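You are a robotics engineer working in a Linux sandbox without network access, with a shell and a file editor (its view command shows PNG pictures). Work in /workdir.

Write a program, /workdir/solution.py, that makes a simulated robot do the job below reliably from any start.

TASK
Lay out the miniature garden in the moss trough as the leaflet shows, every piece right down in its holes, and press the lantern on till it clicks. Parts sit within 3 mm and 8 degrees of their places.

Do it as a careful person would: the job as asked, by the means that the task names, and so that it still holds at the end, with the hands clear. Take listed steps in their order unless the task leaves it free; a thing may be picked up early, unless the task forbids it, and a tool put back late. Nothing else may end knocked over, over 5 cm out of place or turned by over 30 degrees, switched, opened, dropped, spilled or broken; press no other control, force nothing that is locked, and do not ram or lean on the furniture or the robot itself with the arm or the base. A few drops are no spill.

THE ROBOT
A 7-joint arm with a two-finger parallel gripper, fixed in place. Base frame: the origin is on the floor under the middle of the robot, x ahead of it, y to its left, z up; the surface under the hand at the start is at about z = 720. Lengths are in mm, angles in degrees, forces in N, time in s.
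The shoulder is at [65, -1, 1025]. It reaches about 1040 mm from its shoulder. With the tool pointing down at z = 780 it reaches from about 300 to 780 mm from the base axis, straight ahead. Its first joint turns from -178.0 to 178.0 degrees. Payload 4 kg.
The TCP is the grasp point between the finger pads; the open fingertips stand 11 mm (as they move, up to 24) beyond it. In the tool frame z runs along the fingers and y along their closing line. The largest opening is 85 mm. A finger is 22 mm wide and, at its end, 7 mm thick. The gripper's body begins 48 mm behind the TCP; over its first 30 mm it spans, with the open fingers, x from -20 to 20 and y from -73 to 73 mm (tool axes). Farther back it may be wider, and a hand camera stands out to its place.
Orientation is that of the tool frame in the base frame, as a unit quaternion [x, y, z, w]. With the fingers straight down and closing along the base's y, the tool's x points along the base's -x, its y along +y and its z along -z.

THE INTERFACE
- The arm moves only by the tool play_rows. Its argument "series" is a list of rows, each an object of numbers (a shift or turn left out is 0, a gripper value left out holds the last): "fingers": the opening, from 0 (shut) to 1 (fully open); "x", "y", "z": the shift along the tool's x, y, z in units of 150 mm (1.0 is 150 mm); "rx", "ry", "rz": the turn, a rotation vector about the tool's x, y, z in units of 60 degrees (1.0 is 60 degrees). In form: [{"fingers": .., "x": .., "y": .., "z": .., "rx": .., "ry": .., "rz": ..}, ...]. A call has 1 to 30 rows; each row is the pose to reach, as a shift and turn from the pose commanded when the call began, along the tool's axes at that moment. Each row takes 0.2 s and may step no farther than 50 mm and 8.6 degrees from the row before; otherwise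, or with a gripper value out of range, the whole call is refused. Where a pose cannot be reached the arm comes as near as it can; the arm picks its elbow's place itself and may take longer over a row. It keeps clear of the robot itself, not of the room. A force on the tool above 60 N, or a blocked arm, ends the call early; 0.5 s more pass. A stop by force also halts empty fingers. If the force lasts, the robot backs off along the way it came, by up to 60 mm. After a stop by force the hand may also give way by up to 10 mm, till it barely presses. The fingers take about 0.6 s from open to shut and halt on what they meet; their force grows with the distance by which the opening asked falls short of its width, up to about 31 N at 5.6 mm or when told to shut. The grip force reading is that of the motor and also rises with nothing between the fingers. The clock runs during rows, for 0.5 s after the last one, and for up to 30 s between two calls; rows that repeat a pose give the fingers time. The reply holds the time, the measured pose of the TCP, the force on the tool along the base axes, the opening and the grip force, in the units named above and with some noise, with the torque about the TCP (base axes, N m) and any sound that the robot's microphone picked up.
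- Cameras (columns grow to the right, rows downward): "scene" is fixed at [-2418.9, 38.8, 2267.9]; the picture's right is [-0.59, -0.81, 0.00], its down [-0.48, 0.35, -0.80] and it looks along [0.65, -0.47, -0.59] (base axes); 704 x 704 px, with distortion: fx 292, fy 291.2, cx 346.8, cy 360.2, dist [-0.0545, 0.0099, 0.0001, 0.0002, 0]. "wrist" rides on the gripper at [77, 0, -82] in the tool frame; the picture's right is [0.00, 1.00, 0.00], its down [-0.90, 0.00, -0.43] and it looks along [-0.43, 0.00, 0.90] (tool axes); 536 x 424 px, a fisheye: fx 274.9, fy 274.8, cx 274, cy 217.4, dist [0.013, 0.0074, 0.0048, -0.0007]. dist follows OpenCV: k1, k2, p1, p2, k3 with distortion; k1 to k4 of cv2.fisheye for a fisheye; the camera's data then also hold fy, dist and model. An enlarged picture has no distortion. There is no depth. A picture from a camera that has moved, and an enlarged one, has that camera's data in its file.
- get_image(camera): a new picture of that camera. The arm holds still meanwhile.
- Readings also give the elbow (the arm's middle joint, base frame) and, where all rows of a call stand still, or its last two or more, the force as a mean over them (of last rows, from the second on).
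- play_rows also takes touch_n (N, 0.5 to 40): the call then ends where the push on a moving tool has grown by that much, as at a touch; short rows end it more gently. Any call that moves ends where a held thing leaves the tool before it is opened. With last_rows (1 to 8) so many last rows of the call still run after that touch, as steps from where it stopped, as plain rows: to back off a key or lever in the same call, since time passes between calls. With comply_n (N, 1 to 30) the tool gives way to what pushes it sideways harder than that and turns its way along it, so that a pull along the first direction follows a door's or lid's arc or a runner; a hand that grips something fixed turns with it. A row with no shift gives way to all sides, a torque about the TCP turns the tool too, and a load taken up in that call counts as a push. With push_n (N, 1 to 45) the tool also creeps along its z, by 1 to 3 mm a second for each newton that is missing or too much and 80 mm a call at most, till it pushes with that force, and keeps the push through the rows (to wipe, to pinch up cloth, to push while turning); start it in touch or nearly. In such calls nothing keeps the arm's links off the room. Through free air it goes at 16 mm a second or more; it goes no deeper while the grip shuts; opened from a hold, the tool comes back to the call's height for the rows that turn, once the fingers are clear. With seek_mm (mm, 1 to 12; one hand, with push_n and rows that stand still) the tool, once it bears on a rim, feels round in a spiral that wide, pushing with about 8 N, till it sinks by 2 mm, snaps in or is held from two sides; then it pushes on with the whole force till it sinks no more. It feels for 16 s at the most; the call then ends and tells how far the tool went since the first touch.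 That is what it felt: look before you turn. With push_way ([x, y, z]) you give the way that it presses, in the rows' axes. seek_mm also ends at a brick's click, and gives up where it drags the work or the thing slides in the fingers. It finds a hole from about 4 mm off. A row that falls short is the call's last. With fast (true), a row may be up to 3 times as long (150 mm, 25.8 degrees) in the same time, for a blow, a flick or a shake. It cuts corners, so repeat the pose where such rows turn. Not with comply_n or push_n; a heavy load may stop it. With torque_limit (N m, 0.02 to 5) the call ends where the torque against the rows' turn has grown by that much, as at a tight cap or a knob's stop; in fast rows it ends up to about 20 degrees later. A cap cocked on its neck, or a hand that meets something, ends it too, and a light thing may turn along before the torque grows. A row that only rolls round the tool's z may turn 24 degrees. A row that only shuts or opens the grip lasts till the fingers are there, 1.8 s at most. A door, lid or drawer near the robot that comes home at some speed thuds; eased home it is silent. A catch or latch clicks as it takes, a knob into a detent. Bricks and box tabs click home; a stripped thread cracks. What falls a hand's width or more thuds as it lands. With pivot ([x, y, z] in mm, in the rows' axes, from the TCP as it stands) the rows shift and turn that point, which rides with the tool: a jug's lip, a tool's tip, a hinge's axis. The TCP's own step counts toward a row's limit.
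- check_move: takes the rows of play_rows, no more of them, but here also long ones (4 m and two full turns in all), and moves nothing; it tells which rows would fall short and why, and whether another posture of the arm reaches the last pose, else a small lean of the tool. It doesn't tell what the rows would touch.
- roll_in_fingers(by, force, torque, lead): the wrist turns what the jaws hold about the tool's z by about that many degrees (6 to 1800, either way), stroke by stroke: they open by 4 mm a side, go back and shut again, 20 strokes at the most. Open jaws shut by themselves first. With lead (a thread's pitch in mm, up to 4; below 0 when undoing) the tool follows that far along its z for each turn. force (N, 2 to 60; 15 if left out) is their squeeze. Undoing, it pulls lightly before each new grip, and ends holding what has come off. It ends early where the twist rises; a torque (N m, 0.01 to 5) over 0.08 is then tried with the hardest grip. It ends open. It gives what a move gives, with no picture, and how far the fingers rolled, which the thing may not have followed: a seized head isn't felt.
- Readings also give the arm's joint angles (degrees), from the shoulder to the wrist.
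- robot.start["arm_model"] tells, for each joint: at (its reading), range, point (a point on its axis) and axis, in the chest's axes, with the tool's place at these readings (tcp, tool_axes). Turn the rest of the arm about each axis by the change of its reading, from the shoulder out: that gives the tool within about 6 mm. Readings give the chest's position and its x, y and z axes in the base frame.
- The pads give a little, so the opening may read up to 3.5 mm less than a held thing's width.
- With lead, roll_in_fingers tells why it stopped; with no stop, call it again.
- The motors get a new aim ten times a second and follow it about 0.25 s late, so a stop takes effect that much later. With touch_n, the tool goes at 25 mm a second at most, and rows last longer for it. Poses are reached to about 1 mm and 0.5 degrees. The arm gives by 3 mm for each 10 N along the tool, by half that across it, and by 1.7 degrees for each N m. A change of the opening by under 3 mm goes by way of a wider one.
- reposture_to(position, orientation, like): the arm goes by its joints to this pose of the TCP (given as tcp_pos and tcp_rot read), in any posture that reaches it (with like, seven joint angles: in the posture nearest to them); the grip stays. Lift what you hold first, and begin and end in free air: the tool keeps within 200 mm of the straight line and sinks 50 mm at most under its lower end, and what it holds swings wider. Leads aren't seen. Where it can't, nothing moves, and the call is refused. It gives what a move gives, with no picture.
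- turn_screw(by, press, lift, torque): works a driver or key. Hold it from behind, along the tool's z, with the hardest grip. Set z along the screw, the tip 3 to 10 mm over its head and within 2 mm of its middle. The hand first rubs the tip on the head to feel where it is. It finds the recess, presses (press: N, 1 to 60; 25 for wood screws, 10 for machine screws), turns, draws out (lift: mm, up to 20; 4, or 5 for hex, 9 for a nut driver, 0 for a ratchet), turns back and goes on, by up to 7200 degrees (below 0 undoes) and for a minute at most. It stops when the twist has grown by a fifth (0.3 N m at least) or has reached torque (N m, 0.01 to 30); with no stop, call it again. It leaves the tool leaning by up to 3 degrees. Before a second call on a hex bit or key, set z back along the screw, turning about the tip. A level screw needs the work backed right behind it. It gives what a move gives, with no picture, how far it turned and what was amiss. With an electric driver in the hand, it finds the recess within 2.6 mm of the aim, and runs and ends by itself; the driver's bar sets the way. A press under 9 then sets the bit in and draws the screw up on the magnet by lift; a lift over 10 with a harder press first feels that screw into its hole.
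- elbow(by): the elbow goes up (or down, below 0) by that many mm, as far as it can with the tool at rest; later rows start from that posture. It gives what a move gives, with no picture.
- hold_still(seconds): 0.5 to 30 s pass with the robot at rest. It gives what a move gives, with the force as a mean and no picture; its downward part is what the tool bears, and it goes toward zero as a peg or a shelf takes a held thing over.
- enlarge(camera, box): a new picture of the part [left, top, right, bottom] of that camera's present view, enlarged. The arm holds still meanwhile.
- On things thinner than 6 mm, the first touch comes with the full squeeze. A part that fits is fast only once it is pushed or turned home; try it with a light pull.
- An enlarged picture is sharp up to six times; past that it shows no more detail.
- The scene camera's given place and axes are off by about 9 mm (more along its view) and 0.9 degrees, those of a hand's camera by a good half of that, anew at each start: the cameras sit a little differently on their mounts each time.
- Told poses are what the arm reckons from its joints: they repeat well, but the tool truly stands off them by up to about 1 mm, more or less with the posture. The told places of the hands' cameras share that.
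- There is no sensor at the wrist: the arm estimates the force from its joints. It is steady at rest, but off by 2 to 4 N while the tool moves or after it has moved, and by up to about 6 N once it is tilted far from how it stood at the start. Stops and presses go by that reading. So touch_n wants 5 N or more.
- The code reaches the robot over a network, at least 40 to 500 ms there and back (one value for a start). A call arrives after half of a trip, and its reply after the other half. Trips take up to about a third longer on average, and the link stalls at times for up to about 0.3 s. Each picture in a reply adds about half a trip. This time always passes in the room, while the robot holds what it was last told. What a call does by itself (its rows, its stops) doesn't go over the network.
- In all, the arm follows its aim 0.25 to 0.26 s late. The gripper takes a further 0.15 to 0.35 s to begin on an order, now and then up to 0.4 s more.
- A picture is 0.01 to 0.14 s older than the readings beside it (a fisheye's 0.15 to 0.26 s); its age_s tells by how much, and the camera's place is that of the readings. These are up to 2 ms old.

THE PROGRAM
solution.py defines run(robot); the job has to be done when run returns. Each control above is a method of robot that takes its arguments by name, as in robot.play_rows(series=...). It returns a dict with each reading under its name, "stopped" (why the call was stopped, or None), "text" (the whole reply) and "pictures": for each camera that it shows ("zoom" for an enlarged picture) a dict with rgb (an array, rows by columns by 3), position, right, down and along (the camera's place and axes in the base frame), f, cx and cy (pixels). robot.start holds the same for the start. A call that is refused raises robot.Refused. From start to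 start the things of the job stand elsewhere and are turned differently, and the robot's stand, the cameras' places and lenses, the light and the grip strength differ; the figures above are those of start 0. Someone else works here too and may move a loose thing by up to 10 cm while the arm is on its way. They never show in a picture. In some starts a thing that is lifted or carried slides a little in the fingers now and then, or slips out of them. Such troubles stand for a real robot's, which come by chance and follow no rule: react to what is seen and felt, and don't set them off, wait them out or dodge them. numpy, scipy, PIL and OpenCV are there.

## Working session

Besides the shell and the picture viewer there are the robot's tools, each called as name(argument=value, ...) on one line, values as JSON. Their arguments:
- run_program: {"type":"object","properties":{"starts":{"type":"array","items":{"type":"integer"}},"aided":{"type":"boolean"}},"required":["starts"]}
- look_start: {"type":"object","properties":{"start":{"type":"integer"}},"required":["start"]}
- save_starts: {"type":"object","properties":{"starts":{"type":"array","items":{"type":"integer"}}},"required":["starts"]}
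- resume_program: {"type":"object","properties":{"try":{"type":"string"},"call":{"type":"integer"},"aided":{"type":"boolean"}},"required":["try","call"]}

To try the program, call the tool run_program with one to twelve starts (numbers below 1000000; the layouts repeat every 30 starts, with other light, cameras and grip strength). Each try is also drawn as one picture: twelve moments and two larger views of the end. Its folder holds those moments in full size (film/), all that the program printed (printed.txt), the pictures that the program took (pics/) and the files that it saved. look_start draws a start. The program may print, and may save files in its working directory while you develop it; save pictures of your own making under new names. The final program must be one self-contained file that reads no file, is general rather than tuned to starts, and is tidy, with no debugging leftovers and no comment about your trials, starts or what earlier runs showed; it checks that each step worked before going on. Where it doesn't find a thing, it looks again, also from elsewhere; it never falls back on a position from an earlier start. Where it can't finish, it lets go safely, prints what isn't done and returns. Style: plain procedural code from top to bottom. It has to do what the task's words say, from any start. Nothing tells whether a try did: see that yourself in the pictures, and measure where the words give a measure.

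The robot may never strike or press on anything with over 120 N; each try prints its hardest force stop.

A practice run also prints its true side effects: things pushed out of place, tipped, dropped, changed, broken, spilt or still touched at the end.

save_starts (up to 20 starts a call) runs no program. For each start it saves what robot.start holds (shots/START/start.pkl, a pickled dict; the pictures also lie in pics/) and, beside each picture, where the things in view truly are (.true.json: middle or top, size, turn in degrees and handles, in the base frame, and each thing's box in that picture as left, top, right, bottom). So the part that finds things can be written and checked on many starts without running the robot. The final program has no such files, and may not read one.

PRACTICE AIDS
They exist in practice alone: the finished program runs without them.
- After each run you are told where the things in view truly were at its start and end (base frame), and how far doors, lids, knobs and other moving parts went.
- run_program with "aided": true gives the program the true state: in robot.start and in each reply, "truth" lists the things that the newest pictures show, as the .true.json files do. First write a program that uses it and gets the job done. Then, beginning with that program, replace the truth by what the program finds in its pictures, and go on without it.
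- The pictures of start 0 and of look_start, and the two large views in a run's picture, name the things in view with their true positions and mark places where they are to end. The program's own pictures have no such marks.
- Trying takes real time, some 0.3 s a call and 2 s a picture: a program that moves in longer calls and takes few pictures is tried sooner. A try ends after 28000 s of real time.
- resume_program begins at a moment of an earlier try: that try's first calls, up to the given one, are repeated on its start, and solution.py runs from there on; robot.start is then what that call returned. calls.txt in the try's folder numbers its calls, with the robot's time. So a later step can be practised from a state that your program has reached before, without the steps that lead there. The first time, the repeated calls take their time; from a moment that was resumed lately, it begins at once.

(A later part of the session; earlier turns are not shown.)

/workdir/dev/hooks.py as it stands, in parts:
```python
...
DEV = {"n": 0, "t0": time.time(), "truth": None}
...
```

```bash
cd /workdir && cat src/c_motion.py src/d_camera.py dev/hooks.py dev/run_survey.py dev/build.py
```

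```text
# ---------------------------------------------------------------- room for the hand
# "job" is a dict with the robot, its last reply, the calibration and all that is known of the pieces.

class Setback(Exception):
    """A step did not work out; the piece is tried again from a new look."""


def set_room(job, tent):
    """Takes in where the leaflet stands; with none given, all the room where it might stand is kept clear."""
    if tent is None:
        card = prism_x("white", (-220, 470), [(150, BENCH), (450, BENCH), (245, 990), (450, 990)])
    else:
        card = ("white", apply(tent, TENT[0][1]))
    job["tent"] = make_solid([card], 50)
    job["room"] = make_solid(GROUND + FURNITURE + [card], 500)
    ledges = make_solid(GROUND[1:] + [card], 8)["edge"]
    job["ledges"] = ledges[ledges[:, 2] > BENCH + 5]


@lru_cache(None)
def outline_points(kind):
    """A few hundred points that stand in for a piece in checks for room."""
    solid = solid_of(kind)
    points = np.r_[solid["corners"], solid["edge"], solid["skin"]]
    points = points[np.argsort(-length(points - solid["middle"]))]
    return points[np.unique(np.floor(points / 5), axis=0, return_index=True)[1]]


def middle_of(piece):
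    return apply(piece["pose"], solid_of(piece["kind"])["middle"])


def others(job, *left_out):
    return [p for p in job["pieces"] if p["pose"] is not None and not any(p is q for q in left_out)]


def spread(frames, points):
    """The points as each of the frames places them."""
    frames = np.float32(frames)
    return np.float32(points) @ frames[:, :3, :3].transpose(0, 2, 1) + frames[:, None, :3, 3]


def least_distance(solid, points, wanted, enough):
    """For each row of points, the least distance of the wanted ones from the solid."""
    gaps = np.full(wanted.shape, enough, np.float32)
    if wanted.any():
        gaps[wanted] = distance(solid, points[wanted])
    return gaps.min(1, initial=enough)


def hand_to_points(tools, gap, points, enough=25):
    local = spread(inverse(tools), points)
    x, y, z = abs(local[..., 0]), abs(local[..., 1]), local[..., 2]
    near = (z < 25 + enough) & (y < 75 + enough) & (x < np.where(z > enough - 70, 20, 105) + enough)
    return least_distance(hand_solid(round(gap)), local, near, enough)


def hand_to_room(job, tools, gap, enough=25):
    hand = hand_solid(round(gap))
    points = spread(tools, hand["corners"])
    near = (points[..., 2] < MOSS + enough) | (abs(points[..., 0]) > 465 - enough) | (points[..., 1] > 150 - enough)
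    return least_distance(job["room"], points, near, enough)


def points_near(job, pieces, tools, reach):
    points = np.concatenate([job["ledges"]] + [apply(p["pose"], outline_points(p["kind"])) for p in pieces])
    places = tools[:, :3, 3]
    return points[((points > places.min(0) - reach) & (points < places.max(0) + reach)).all(1)]


def piece_clearance(job, piece, poses, enough=25):
    """How far the piece stays from everything else in each of the poses."""
    points = spread(poses, outline_points(piece["kind"]))
    gaps = least_distance(job["room"], points, np.ones(points.shape[:2], bool), enough)
    for other in others(job, piece):
        solid = solid_of(other["kind"])
        near = length(points - middle_of(other)) < solid["radius"] + enough
        gaps = np.minimum(gaps, least_distance(solid, apply(inverse(other["pose"]), points), near, enough))
    return gaps


def clearance(job, tools, gap):
    """How far the hand, with what it holds, stays from everything in each of the tool poses."""
    held = job["held"]
    gaps = np.minimum(hand_to_room(job, tools, gap),
                      hand_to_points(tools, gap, points_near(job, others(job, held), tools, 260)))
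    if held is not None:
        gaps = np.minimum(gaps, piece_clearance(job, held, tools @ job["hold"]))
    return gaps


# ---------------------------------------------------------------- the arm

JOINT_LIMITS = np.array([175, 126, 175, 145, 175, 117, 175])
TOOL_DOWN = np.diag([1.0, -1.0, -1.0])


def arm_sizes(start):
    model = start["arm_model"]
    first, shoulder, _, elbow, _, wrist, _ = np.array(model["point"])
    return (np.r_[first[:2], shoulder[2]] + start["chest position"],
            length(elbow - shoulder), length(wrist - elbow), length(model["tcp"] - wrist))


def joint_angles(job, tools, swivel=0.0):
    """Joint angles for the tool poses, with the elbow up and swung aside by the swivel; elbow 0 if out of reach."""
    shoulder, upper, fore, hand = job["arm"]
    tools = job["kit"] @ tools
    wrist = tools[:, :3, 3] - hand * tools[:, :3, 2] - shoulder
    out, far = unit(wrist), np.clip(length(wrist), 150, upper + fore - 1e-3)[:, None]
    rise = unit(UP - out * out[:, 2:])
    rise = rise * np.cos(np.radians(swivel)) + np.cross(out, rise) * np.sin(np.radians(swivel))
    ahead = (upper ** 2 - fore ** 2 + far ** 2) / (2 * far)
    elbow = out * ahead + rise * np.sqrt(upper ** 2 - ahead ** 2)
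    angles, frame = [], np.eye(3)[None]
    for sign, limb in ((1, elbow), (-1, out * far - elbow), (-1, tools[:, :3, 2])):
        local = (limb[:, None] @ frame)[:, 0]
        around, bend = np.degrees(np.arctan2(local[:, 1], local[:, 0])), angle_between(local, UP)
        frame = frame @ turn_about(2, around) @ turn_about(1, bend)
        angles += [sign * around, bend]
    local = (-tools[:, None, :3, 0] @ frame)[:, 0]
    return np.stack(angles + [-np.degrees(np.arctan2(local[:, 1], local[:, 0]))], 1)


def wrapped(angle):
    return (angle + 180) % 360 - 180


def arm_strain(job, tools):
    """0 where the arm is at ease, growing toward its limits, infinite beyond them."""
    q = joint_angles(job, tools)
    spare = np.min([q[:, 3] - 10, JOINT_LIMITS[3] - 4 - q[:, 3], JOINT_LIMITS[5] - 2 - q[:, 5]], axis=0)
    radius = length((job["kit"] @ tools)[:, :2, 3])
    strain = (np.clip(1 - spare / 14, 0, 1) + np.clip(1 - q[:, 5] / 25, 0, 1) + np.clip(abs(q[:, 6]) / 20 - 7.5, 0, 1)
              + np.clip(abs(q[:, 4]) / 50 - 2, 0, 2))
    return np.where((spare > 0) & (radius > 290), strain, np.inf)


def tool_pose(job):
    reply = job["reply"]
    return inverse(job["kit"]) @ pose(reply["tcp_pos"], Rotation.from_quat(reply["tcp_rot"]).as_matrix())


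def finger_gap(job):
    return job["reply"]["finger_gap"]


def as_rows(job, tools, gap=None):
    steps = inverse(tool_pose(job)) @ np.asarray(tools)
    values = np.c_[steps[:, :3, 3] / 150, turn_vector(steps[:, :3, :3]) / 60]
    fingers = {} if gap is None else {"fingers": float(np.clip(gap / OPEN, 0, 1))}
    return [dict(zip(("x", "y", "z", "rx", "ry", "rz"), row.tolist()), **fingers) for row in values]


def line(start, end, step=40.0):
    """Tool poses along the straight way, a row apart."""
    shift, swing = end[:3, 3] - start[:3, 3], turn_vector(end[:3, :3] @ start[:3, :3].T)
    count = int(max(length(shift) / step, length(swing) / 7.5)) + 1
    share = np.arange(1, count + 1)[:, None] / count
    return pose(start[:3, 3] + share * shift, turn(share * swing) @ start[:3, :3])


def play(job, rows, **options):
    job["reply"] = job["robot"].play_rows(series=rows, **options)
    job["heard"] += job["reply"]["text"].lower().count("click")
    return job["reply"]


def follow(job, tools, gap=None):
    """Runs through the poses and comes to rest in the last one."""
    tools = np.concatenate([tools, tools[-1:], tools[-1:]])
    for part in np.array_split(tools, -(-len(tools) // 30)):
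        reply = play(job, as_rows(job, part, gap))
        if reply["stopped"] or length(tool_pose(job)[:3, 3] - part[-1, :3, 3]) > 6:
            raise Setback(f"the arm stopped short ({reply['stopped']})")


def move_straight(job, tool, step=40.0, gap=None):
    follow(job, line(tool_pose(job), tool, step), gap)


def set_fingers(job, gap):
    play(job, [{"fingers": float(np.clip(gap / OPEN, 0, 1))}])


def lean_and_twist(tool):
    lean = least_turn(-UP, tool[:3, 2])
    across = lean.T @ tool[:3, 0]
    return turn_vector(lean), np.degrees(np.arctan2(across[1], across[0]))


def crossing(start, end, long_way):
    """Tool poses from start to end, twisting about the upright the short or the long way round."""
    (lean, twist), (end_lean, end_twist) = lean_and_twist(start), lean_and_twist(end)
    swing = wrapped(end_twist - twist)
    swing -= 360 * np.sign(swing) * long_way
    shift = end[:3, 3] - start[:3, 3]
    share = np.linspace(0, 1, 41)[:, None]
    for _ in range(2):
        rotations = turn(lean + share * (end_lean - lean)) @ turn_about(2, twist + share[:, 0] * swing) @ TOOL_DOWN
        tools = pose(start[:3, 3] + share * shift, rotations)
        rate = length(turn_vector(rotations[1:] @ rotations[:-1].transpose(0, 2, 1))).max() * (len(share) - 1)
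        share = np.linspace(0, 1, int(max(length(shift) / 38, rate / 7.5)) + 2)[:, None]
    return tools


def clear_route(job, end, long_way, gap):
    """The crossing, raised as far as it takes to pass over everything; None if that is not enough."""
    start = tool_pose(job)
    tools = crossing(start, end, long_way)
    halfway = shifted(tools[1:], (tools[0, :3, 3] - tools[1, :3, 3]) / 2)
    for floor in np.arange(min(start[2, 3], end[2, 3]), 1120, 12):
        raised = np.concatenate([tools, halfway])
        raised[:, 2, 3] = np.maximum(raised[:, 2, 3], floor)
        gaps = np.min([clearance(job, raised, g) for g in {round(gap), round(finger_gap(job))}], axis=0)
        if gaps.min() >= 12:
            raised = raised[:len(tools)]
            return np.concatenate([line(start, raised[0]), raised[1:], line(raised[-1], end, 25)])
    return None


def arm_can_follow(job, tools):
    """Asks the robot whether it gets through the poses from its present posture."""
    picks = np.unique(np.linspace(0, len(tools) - 1, min(len(tools), 30)).round().astype(int))
    try:
        reply = job["robot"].check_move(series=as_rows(job, tools[picks]))
    except job["robot"].Refused as e:
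        print("check refused", e)  # DEV
        return False
    print("CHECK", reply["text"], [k for k in reply])  # DEV
    return "short" not in reply["text"]


def change_posture(job, tool):
    """Goes by the joints, high above the bench, to the easiest posture for the tool pose."""
    base = job["kit"] @ tool
    try:
        job["reply"] = job["robot"].reposture_to(
            position=base[:3, 3].tolist(), orientation=Rotation.from_matrix(base[:3, :3]).as_quat().tolist(),
            like=np.clip(joint_angles(job, tool[None])[0], -JOINT_LIMITS, JOINT_LIMITS).tolist())
    except job["robot"].Refused:
        return False
    return not job["reply"]["stopped"]


def rest_pose(job, toward):
    """The tool pointing down, high up and halfway out from the robot toward the point."""
    foot = apply(inverse(job["kit"]), job["arm"][0] * [1, 1, 0])
    out = unit((toward - foot) * [1, 1, 0])
    place = foot + 430 * out + 1000 * UP
    place[0] = np.clip(place[0], -250, 330)
    return pose(place, frame_along(-UP, out))


def find_route(job, tool, gap, onward):
    """A clear route that leaves the wrist unwound and able to go on to the onward pose."""
    now = job["reply"]["joint angles"]
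    winding = []
    for long_way in (False, True):
        q = joint_angles(job, crossing(tool_pose(job), tool, long_way))
        roll = np.unwrap(np.r_[now[4] + now[6], q[:, 4] + q[:, 6]], period=360)
        winding.append(abs(roll[-1] - q[-1, 4]) + 20 * long_way)
    for long_way in np.argsort(winding):
        route = clear_route(job, tool, long_way, gap)
        if route is not None and arm_can_follow(job, np.concatenate([route, line(tool, onward, 15)])):
            return route
    return None


def travel(job, tool, gap=None, onward=None):
    """Takes the tool to the pose over everything in its way."""
    widest = finger_gap(job) if gap is None else gap
    onward = tool if onward is None else onward
    route = find_route(job, tool, widest, onward)
    if route is None:
        print("no direct route", job["reply"]["joint angles"], joint_angles(job, tool[None]).round())  # DEV
        rest = rest_pose(job, tool[:3, 3])
        route = find_route(job, rest, finger_gap(job), rest)
        if route is None:
            here = tool_pose(job)
            for goal in (shifted(here, 100 * UP), pose(rest[:3, 3], here[:3, :3])):
                play(job, as_rows(job, line(tool_pose(job), goal)))
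        else:
            follow(job, route)
        change_posture(job, rest)
        route = find_route(job, tool, widest, onward)
    if route is None:
        raise Setback("the arm finds no way there")
    follow(job, route, gap)


# ---------------------------------------------------------------- pictures and calibration
# A view is a picture without distortion, with the camera's pose and the hand as it stood.

def camera_pose(picture):
    axes = np.array([picture["right"], picture["down"], picture["along"]]).T
    return pose(picture["position"], Rotation.from_matrix(axes).as_matrix())


def fisheye_pixels(lens, rays):
    off_axis = length(rays[..., :2])[..., None] + 1e-9
    angle = np.arctan2(off_axis, rays[..., 2:])
    bent = angle * np.polyval(np.r_[lens["dist"][::-1], 1], angle ** 2)
    return rays[..., :2] / off_axis * bent * [lens["f"], lens["fy"]] + [lens["cx"], lens["cy"]]


def project(view, points):
    local = apply(inverse(view["camera"]), points)
    return view["f"] * local[..., :2] / np.maximum(local[..., 2:], 1) + view["centre"]


def sample(image, pixels, method=cv2.INTER_LINEAR):
    return cv2.remap(image, np.float32(pixels), None, method)


def take_view(job, target, radius):
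    """An enlarged picture of the ball round the target."""
    robot, lens, tool = job["robot"], job["lens"], tool_pose(job)
    ball = apply(inverse(tool @ job["mount"]), target + radius * directions(200))
    flat = np.clip(ball[:, :2] / np.maximum(ball[:, 2:], 1), -1.5, 1.5)
    (left, top), (right, bottom) = flat.min(0), flat.max(0)
    a, b, c, d = fisheye_pixels(lens, np.array([(left, top, 1), (right, top, 1), (left, bottom, 1), (right, bottom, 1)]))
    height, width = lens["rgb"].shape[:2]
    low = np.clip([max(a[0], c[0]), max(a[1], b[1])], 0, [width - 30, height - 30])
    high = np.clip([min(b[0], d[0]), min(c[1], d[1])], low + 29, [width - 1, height - 1])
    reply = robot.enlarge(camera="wrist", box=np.r_[low, high].round().astype(int).tolist())
    picture = reply["pictures"]["zoom"]
    tool[:3, :3] = (inverse(job["kit"]) @ camera_pose(picture))[:3, :3] @ job["told_mount"][:3, :3].T
    view = {"rgb": picture["rgb"], "f": picture["f"], "centre": np.array([picture["cx"], picture["cy"]]),
            "camera": tool @ job["mount"], "tool": tool, "gap": finger_gap(job)}
    dev_view(job, view, reply)  # DEV
    return view


def go_to_viewpoint(job, target, toward, reach, roll=None):
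    """Puts the camera at about that reach from the target, as nearly in the given direction as the arm allows."""
    ways = directions(300)
    ways = np.r_[[unit(toward)], ways[ways[:, 2] > 0.55]]
    rolls = turn_about(2, np.arange(0, 360, 15.0))[:, :, 0]
    way, down, stretch = [a.ravel() for a in np.meshgrid(range(len(ways)), range(len(rolls)), [1, 1.25, 1.6])]
    aim = frame_along(-ways[way], np.cross(ways[way], rolls[down])) @ turn_about(0, -13)
    tools = pose(target + ways[way] * reach * stretch[:, None], aim) @ inverse(job["mount"])
    cost = angle_between(ways[way], toward) / 6 + 1.5 * arm_strain(job, tools) + 5 * (stretch - 1)
    last_joint = joint_angles(job, tools)[:, 6]
    if roll is None:
        cost += length(turn_vector(tools[:, :3, :3] @ tool_pose(job)[:3, :3].T)) / 90 + (last_joint / 150) ** 2
    else:
        cost += abs(last_joint - roll) / 20
    order = np.argsort(cost)[:np.isfinite(cost).sum()]
    for start in range(0, len(order), 40):
        batch = tools[order[start:start + 40]]
        free = batch[clearance(job, batch, OPEN) >= 24]
        if len(free):
            travel(job, free[0], OPEN)
            return
    raise Setback("there is no place to look from")


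def level_grid(centre, half, step, z):
    xs = np.arange(-half, half + step / 2, step)
    return np.stack(np.broadcast_arrays(centre[0] + xs[None], centre[1] + xs[:, None], z), -1)


def moss_patch(picture):
    """Where a wide picture shows most moss (base frame), or None."""
    grid = level_grid((0, 0), 1000, 4, MOSS)
    rays = apply(inverse(camera_pose(picture)), grid)
    r, g, b = np.moveaxis(np.float32(sample(picture["rgb"], fisheye_pixels(picture, rays))), 2, 0)
    moss = (g > 1.08 * r) & (g > 1.9 * b) & (g > 25) & (rays[..., 2] > 0) & (length(grid[..., :2]) < 950)
    cover = cv2.blur(np.float32(moss), (41, 41))
    if cover.max() < 0.15:
        return None
    best = grid.reshape(-1, 3)[cover.argmax()]
    return grid[moss & (length(grid - best) < 170)].mean(0)


def ring_centres(view, centre):
    """The light rings round dark holes that the view shows at the level of the moss."""
    step = 0.4
    grid = level_grid(centre, 200, step, MOSS)
    flat = np.float32(sample(view["rgb"], project(view, grid), cv2.INTER_CUBIC))
    radius = length(level_grid((0, 0), 8, step, 0))
    ring, beside = np.exp(-(radius - 4.8) ** 2), (radius < 3) + np.exp(-(radius - 7) ** 2)
    match = cv2.filter2D(np.minimum(flat[..., 0], 1.6 * flat[..., 2]), -1, ring / ring.sum() - beside / beside.sum())
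    i, j = np.nonzero((match == ndimage.maximum_filter(match, 25))[1:-1, 1:-1]) + np.ones((2, 1), int)
    best = np.argsort(-match[i, j])[:24]
    i, j = i[best], j[best]
    before, at, after = match[[i, i - 1], [j - 1, j]], match[i, j], match[[i, i + 1], [j + 1, j]]
    points = grid[i, j]
    points[:, :2] += (step * 0.5 * (before - after) / (before + after - 2 * at - 1e-6)).T
    return points[at > 0.55 * np.median(at[:10])]


def match_rings(points):
    """The turn and shift that lay the trough's rings on the points, and which ring meets which point."""
    best = (np.eye(4), [], [])
    for rotation in turn_about(2, np.arange(0, 360, 1.5)) if len(points) else ():
        shifts = points[None] - (RINGS @ rotation.T)[:, None]
        trials = shifts[:, :4].reshape(-1, 1, 1, 3)
        close = length(shifts - trials) < 5
        rings, found = np.nonzero(close[close.sum((1, 2)).argmax()])
        if len(rings) > len(best[1]):
            best = (pose(shifts[rings, found].mean(0), rotation), rings, found)
    return best


def find_trough(job):
    """Sets the kit's frame roughly; until then it is the base frame."""
    robot = job["robot"]
    picture = job["lens"]
    for heading in (0, 45, -45, 90, -90, None):
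        moss = moss_patch(picture)
        if moss is not None and change_posture(job, rest_pose(job, moss)):
            here = tool_pose(job)
            move_straight(job, here @ pose(rotation=turn_about(1, 30)))
            moss = moss_patch(robot.get_image(camera="wrist")["pictures"]["wrist"])
        if moss is not None:
            frame, rings, _ = match_rings(ring_centres(take_view(job, moss, 170), moss))
            if len(rings) >= 10:
                job["kit"] = frame
                return
        if heading is not None:
            change_posture(job, rest_pose(job, turn_about(2, heading) @ [600, 0, 0]))
            picture = robot.get_image(camera="wrist")["pictures"]["wrist"]
    raise Setback("the trough is nowhere to be seen")


def calibrate(job):
    """Finds the kit's frame and how the camera sits on the hand, from the rings seen from several sides."""
    centre = np.array([0, -5, MOSS])
    seen = []
    for toward, reach, roll in (((0, -0.1, 1), 280, -90), ((-0.5, -0.1, 1), 270, -50), ((0, 0.35, 1), 270, 0),
                                ((0, -0.7, 1), 290, 0), ((0.5, -0.1, 1), 270, 50), ((0, -0.1, 1), 330, 100)):
        go_to_viewpoint(job, centre, toward, reach, roll)
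        view = take_view(job, centre, 140)
        points = ring_centres(view, centre)
        _, rings, found = match_rings(points)
        if len(rings) >= 8:
            seen.append((view, RINGS[rings], project(view, points[found])))
    if len(seen) < 4:
        raise Setback("the trough's holes are not clearly seen")

    def corrections(x):
        return pose(x[:3], turn(x[3:6])), pose(x[6:9], turn_about(2, x[9]))

    def misfit(x):
        mount, kit = corrections(x)
        return np.concatenate([(project(dict(view, camera=view["camera"] @ mount), apply(kit, rings)) - pixels).ravel()
                               for view, rings, pixels in seen])

    result = least_squares(misfit, np.zeros(10), loss="soft_l1", f_scale=0.5)
    if np.median(abs(result.fun)) > 1.5:
        raise Setback("the views of the trough do not agree")
    mount, kit = corrections(result.x)
    job["mount"], job["kit"] = job["mount"] @ mount, job["kit"] @ kit
    print("calibrated", len(seen), result.x.round(2), result.fun.std().round(2), job["kit"][:3, 3].round(2), turn_vector(job["kit"][:3, :3]).round(2))  # DEV


def survey_views(job, lean=0.0):
    """Pictures of the whole bench, each spot from two or three sides."""
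    views = []
    columns = [-345, -115, 115, 345]
    for y, row in ((-135, columns), (115, columns[::-1])):
        for x in row:
            go_to_viewpoint(job, np.array([x, y, RACK]), (-x / 3000, lean - 0.1, 1), 330)
            views += [take_view(job, np.array([u, y, RACK]), 145) for u in columns if abs(u - x) < 300]
    return views



import pickle, time
np.set_printoptions(suppress=True, linewidth=200, precision=2)
DEV = {"n": 0, "t0": time.time(), "truth": None}
def dev_view(job, view, reply):
    DEV["n"] += 1; view["id"] = DEV["n"]; DEV["truth"] = reply.get("truth")
    os.makedirs("views", exist_ok=True)
    d = dict(view, rgb=cv2.imencode(".png", view["rgb"], [cv2.IMWRITE_PNG_COMPRESSION, 1])[1], truth=reply.get("truth"), kit=job["kit"])
    pickle.dump(d, open("views/%03d.pkl" % DEV["n"], "wb"))
def run(robot):
    start = robot.start
    job = {"robot": robot, "reply": start, "arm": arm_sizes(start), "lens": start["pictures"]["wrist"], "kit": np.eye(4), "pieces": [], "held": None, "heard": 0}
    job["mount"] = job["told_mount"] = inverse(tool_pose(job)) @ camera_pose(job["lens"])
    find_trough(job); set_room(job, None); calibrate(job)
    print(time.time()-DEV["t0"], time.process_time())
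    v = survey_views(job)
    pickle.dump(([a["id"] for a in v], {k: job[k] for k in ("arm", "kit", "mount")}), open("survey.pkl", "wb"))
    print(robot.check_move(series=[{"x": 1}, {"x": 5}])["text"])
    print(robot.check_move(series=[{"rz": 2}, {"rz": -2}, {"rz": 0}])["text"])
    print(time.time()-DEV["t0"], time.process_time())
import glob,sys,re
src=''.join(open(f).read() for f in sorted(glob.glob('/workdir/src/*.py')))
if len(sys.argv)>1 and sys.argv[1]=='final':
    src=''.join(l for l in src.splitlines(True) if '# DEV' not in l)
    open('/workdir/solution.py','w').write(src.rstrip()+'\n')
else:
    open('/workdir/dev/sol.py','w').write(src)
    if len(sys.argv)>1: open('/workdir/solution.py','w').write('import os\nos.environ["OPENBLAS_NUM_THREADS"]="1"\n'+src+open('/workdir/dev/hooks.py').read()+(open('/workdir/dev/'+sys.argv[1]).read() if sys.argv[1]!='dev' else ''))
```

```bash
cd /workdir && python3 - <<'E'
s=open('src/c_motion.py').read()
s=s.replace('''    except job["robot"].Refused as e:
        print("check refused", e)  # DEV
        return False
    print("CHECK", reply["text"], [k for k in reply])  # DEV
''','''    except job["robot"].Refused:
        log("check refused")  # DEV
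        return False
    if "short" in reply["text"]: log("CHECK", reply["text"][:300])  # DEV
''').replace('print("no direct route"','log("no direct route"')
open('src/c_motion.py','w').write(s)
s=open('src/d_camera.py').read()
s=s.replace('print("calibrated"','log("calibrated"')
open('src/d_camera.py','w').write(s)
s=open('dev/hooks.py').read()
s+='''def log(*a):
    with open("log.txt", "a") as f: print("[%5.0f %5.1f]" % (time.time() - DEV["t0"], time.process_time()), *a, file=f)
'''
open('dev/hooks.py','w').write(s)
s=open('dev/run_survey.py').read()
s='\n'.join(l for l in s.split('\n') if 'check_move' not in l).replace('print(','log(')
open('dev/run_survey.py','w').write(s)
E
python3 dev/build.py run_survey.py; cat dev/meas.py; ls runs; head -c 1500 survey.txt
```

```text
from t2 import Z,mont,pickle,sys
from t4 import corr
exec(open('/workdir/src/a_geometry.py').read()); 
COLOUR_INDEX={n:i for i,n in enumerate("white stone red glass thatch brown brick clay water brass tan green black amber blue".split())}
exec(open('/workdir/dev/shapes0.py').read())
np.set_printoptions(suppress=True,linewidth=200,precision=2)
cal=pickle.load(open('/workdir/dev/cal.pkl','rb')); cal[6]=np.array([-2.6,-.6,10.2,-.05,.25,-.2]); cal[14]=np.array([-2.3,-3.4,-9.2,-.23,.06,.3])
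def mkview(z):
    s=int(z['id'][4:].split(':')[0])
    if 'q' in z: z=corr(z,cal[s])
    L=np.log(z['rgb'].astype('f')+15); F=np.dstack([L.mean(2),1.5*(L[...,0]-L[...,1]),1.5*(L[...,2]-L[...,1])])
    return dict(T=pose(z['position'],Rotation.from_matrix(np.array([z['right'],z['down'],z['along']]).T).as_matrix()),f=z['f'],c=np.array([z['cx'],z['cy']]),F=F,G={},rgb=z['rgb'],id=z['id'],off=np.zeros(2))
def proj(v,P): c=apply(inverse(v['T']),P); return v['f']*c[...,:2]/c[...,2:]+v['c']+v['off']
def grad(v,s):
    if s not in v['G']:
        B=cv2.GaussianBlur(v['F'],(0,0),s); v['G'][s]=[cv2.Sobel(B,-1,*d,scale=s/8) for d in((1,0),(0,1))]
    return v['G'][s]
def match(m,T,v,reach):
    eye=apply(inverse(T),v['T'][:3,3]); idx,col=visible_edges(m,eye); P=apply(T,m['edge'][idx])
    u=proj(v,P); t=proj(v,P+m['tangent'][idx]@T[:3,:3].T*.1)-u; sc=v['f']/length(eye-m['middle']); w=m['weight'][idx]*length(t)*10/sc; t=unit(t); n=t@[[0,1],[-1,0]]
    d=np.linspace(-1,1,25)*max(reach*sc,3); s=1 if d[-1]<8 else 2
    U=(u[:,None]+n[:,None]*d[:,None]).astype('f'); gx,gy=[cv2.remap(g,U,None,1) for g in grad(v,s)]
    a=length(gx*n[:,None,:1]+gy*n[:,None,1:])-length(gx*t[:,None,:1]+gy*t[:,None,1:])
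    pk=(a[:,1:-1]>=a[:,:-2])&(a[:,1:-1]>a[:,2:]); b=np.clip(a[:,1:-1],0,None); q=pk*b/(b+.04); j=(q*np.exp(-(d[1:-1]/d[-1])**2)).argmax(1); i=np.arange(len(j))
    l,c,r=a[i,j],a[i,j+1],a[i,j+2]; o=d[j+1]+(d[1]-d[0])*np.clip(.5*(l-r)/(l+r-2*c-1e-9),-.5,.5)
    return idx,u+n*o[:,None],n/sc,w*q[i,j],w,o/sc
def fit(m,T,vs,reaches,free=False):
    for R in reaches:
        M=[match(m,T,v,R) for v in vs]; pv=apply(T,m['middle']); J=[];r=[];W=[]
        for k,(v,(idx,u,n,w,_,o)) in enumerate(zip(vs,M)):
            e=lambda x:(proj(v,apply(nudged(T,x,pv),m['edge'][idx]))*n).sum(1); e0=e(np.zeros(6))
            j=np.zeros((len(idx),6+2*len(vs))); j[:,:6]=np.array([(e(d*.01)-e0)*100 for d in np.eye(6)]).T; j[:,6+2*k:8+2*k]=n; J.append(j); r.append(o); W.append(w)
        J=np.vstack(J);r=np.concatenate(r);W=np.concatenate(W);x=np.zeros(J.shape[1]); reg=np.r_[[.05]*3,[.01]*3,[.05 if free else 99]*2*len(vs)]; x0=np.r_[np.zeros(6),np.ravel([v['off'] for v in vs])]
        for _ in range(5):
            w=W/(1+((r-J@x)/(R*.3))**2); x=np.linalg.solve((J.T*w)@J+np.diag(reg),(J.T*w)@r-reg*x0)
        T=nudged(T,x,pv)
        for k,v in enumerate(vs): v['off']=v['off']+x[6+2*k:8+2*k]
    return T,(W/(1+((r-J@x)/.7)**2)).sum()/sum(a[4].sum() for a in M)
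def draw(m,T,v):
    im=np.ascontiguousarray(v['rgb'][...,::-1]); idx,_=visible_edges(m,apply(inverse(T),v['T'][:3,3]))
    for u in proj(v,apply(T,m['edge'][idx])): cv2.circle(im,tuple((u*16).astype(int)),24,(0,255,0),-1,16,4)
    cv2.putText(im,v['id'],(5,25),0,0.8,(0,255,255),2); return cv2.resize(im,(536,536))
def groups(n):
    G={}
    for z in Z:
        if 't' in z and NAMES[z['name']]==n: G.setdefault((z['id'].split(':')[0],tuple(z['t']['centre'])),[]).append(z)
    return list(G.values())[:4]
def measure(n,G=None,rounds=(2.5,2,1.5,1,.7,.5)):
    p=dict(P0[n]); m=make_solid(shape(n,p))
    if G is None:
      G=[]
      for zs in groups(n):
        vs=[mkview(z) for z in zs]; t=zs[0]['t']; C=[]
        for a in(range(0,360,15) if t['tilt']>4 else [0]):
            up=turn_about(2,a)@turn_about(1,t['tilt'])@UP; side=turn_about(2,t['yaw']+90)[:,0]; x=unit(np.cross(side,up)); x*=np.sign(x@turn_about(2,t['yaw'])[:,0])
            R=frame_along(up,x); C.append(fit(m,pose(t['centre']-R@m['middle'],R),vs[:3],(4,2.5,1.5)))
        T,sc=max(C,key=lambda c:c[1]); G.append([fit(m,T,vs,(3,2,2),True)[0],vs])
    keys=list(p)
    for R in rounds:
        m=make_solid(shape(n,p),1.)
        for g in G: g[0],sc=fit(m,g[0],g[1],(R,),True)
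        M=[(k,v,match(m,g[0],v,R)) for k,g in enumerate(G) for v in g[1]]
        def pts(x):
            c=np.concatenate([b[1] for b in shape(n,dict(zip(keys,x)))]); s=m['share'][:,None]; return c[m['ends'][:,0]]*(1-s)+c[m['ends'][:,1]]*s
        x0=np.array([p[k] for k in keys],float); nk=len(keys); ng=6*len(G)
        def res(x):
            E=pts(x0+x[:nk]); Ts=[nudged(g[0],x[nk+6*k:],g[0][:3,3]) for k,g in enumerate(G)]; off=x[nk+ng:].reshape(-1,2)
            return np.concatenate([((proj(v,apply(Ts[k],E[a[0]]))+o-a[1])*a[2]).sum(1)*np.sqrt(a[3]) for o,(k,v,a) in zip(off,M)]+[x[:nk]*.25,x[nk:nk+ng]*.1]+[(o+v['off'])*.2 for o,(k,v,a) in zip(off,M)])
        x=least_squares(res,np.zeros(nk+ng+2*len(M)),loss='cauchy',f_scale=R*.25,max_nfev=8).x
        p=dict(zip(keys,x0+x[:nk]))
        for k,g in enumerate(G): g[0]=nudged(g[0],x[nk+6*k:],g[0][:3,3])
    m=make_solid(shape(n,p),1.); S=[]
    for g in G: g[0],sc=fit(m,g[0],g[1],(1,.6),True); S.append(round(float(sc),2))
    print(n,{k:round(float(v),1) for k,v in p.items()},S,flush=True)
    pickle.dump([(g[0],[(v['id'],v['off']) for v in g[1]]) for g in G],open(f'/workdir/dev/fit_{n}.pkl','wb'))
    return [[draw(m,g[0],v) for v in g[1]] for g in G]
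if __name__=='__main__':
    ims=[]
    for n in sys.argv[1:]:
        D=measure(n); ims+=[d[-1] for d in D[:3]]+([D[0][1]] if len(D)<3 else [])
        pickle.dump(D,open(f'/tmp/draw_{n}.pkl','wb'))
    mont(ims,6,'/workdir/pics/m_%s.png'%sys.argv[1],.6)
002_start1
004_start1
005_start18
005_start3
005_start4
005_start8
006_start4
007_start4
008_start14
008_start6
009_start0
===== 0 [145.8, 436.0, 1074.2] [0.0, 1.0, 0.0, 0.0] [81.0, 18.3, 3.3, 79.1, -1.1, 82.6, 102.3] scene [-2418.9    38.8  2267.9]
   arched bridge {'centre': [532.0, 73.0, 743.0], 'size': [56.0, 24.0, 35.0], 'yaw': 44.0, 'tilt': 14, 'foot_top_z': [719.0, 767.0]}
   brick chimney {'centre': [249.0, 447.0, 751.0], 'size': [10.0, 10.0, 42.0], 'yaw': -45.0, 'tilt': 0, 'foot_top_z': [730.0, 772.0]}
   garden seat {'centre': [217.0, 376.0, 734.0], 'size': [40.0, 16.0, 38.0], 'yaw': -94.0, 'tilt': 98, 'foot_top_z': [718.0, 749.0]}
   kitchen scale tare button {'centre': [49.0, 777.0, 899.0], 'handles': [[49.0, 777.0, 901.0]], 'moves': 'slides', 'axis': [0.0, 0.0, -1.0], 'now': -0.0, 'shut_open': [0.0, 2.0]}
   model cottage {'centre': [121.0, 623.0, 753.0], 'size': [50.0, 40.0, 54.0], 'yaw': 177.0, 'tilt': 13, 'foot_top_z': [720.0, 787.0]}
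   model fir tree {'centre': [142.0, 465.0, 763.0], 'size': [36.0, 36.0, 86.0], 'yaw': 55.0, 'tilt': 0, 'foot_top_z': [720.0, 806.0]}
   model lamp post {'centre': [216.0, 672.0, 760.0], 'size': [16.0, 16.0, 60.0], 'yaw': -161.0, 'tilt': 0, 'foot_top_z': [730.0, 789.0]}
   post lantern {'centre': [152.0, 565.0, 758.0], 'size': [19.0, 19.0, 28.0], 'yaw': 50.0, 'tilt': 0, 'foot_top_z': [744.0, 772.0]}
   spotted toadstool {'centre': [320.0, 239.0, 742.0], 'size': [25.0, 25.0, 44.0], 'yaw': 104.0, 'tilt': 0, 'foot_top_z': [720.0, 765.0]}
   spotted toadstool {'centre': [444.0, 110.0, 742.0], 'size': [25.0, 25.0, 44.0], 'yaw': -172.0, 'tilt': 0, 'foot_to
```

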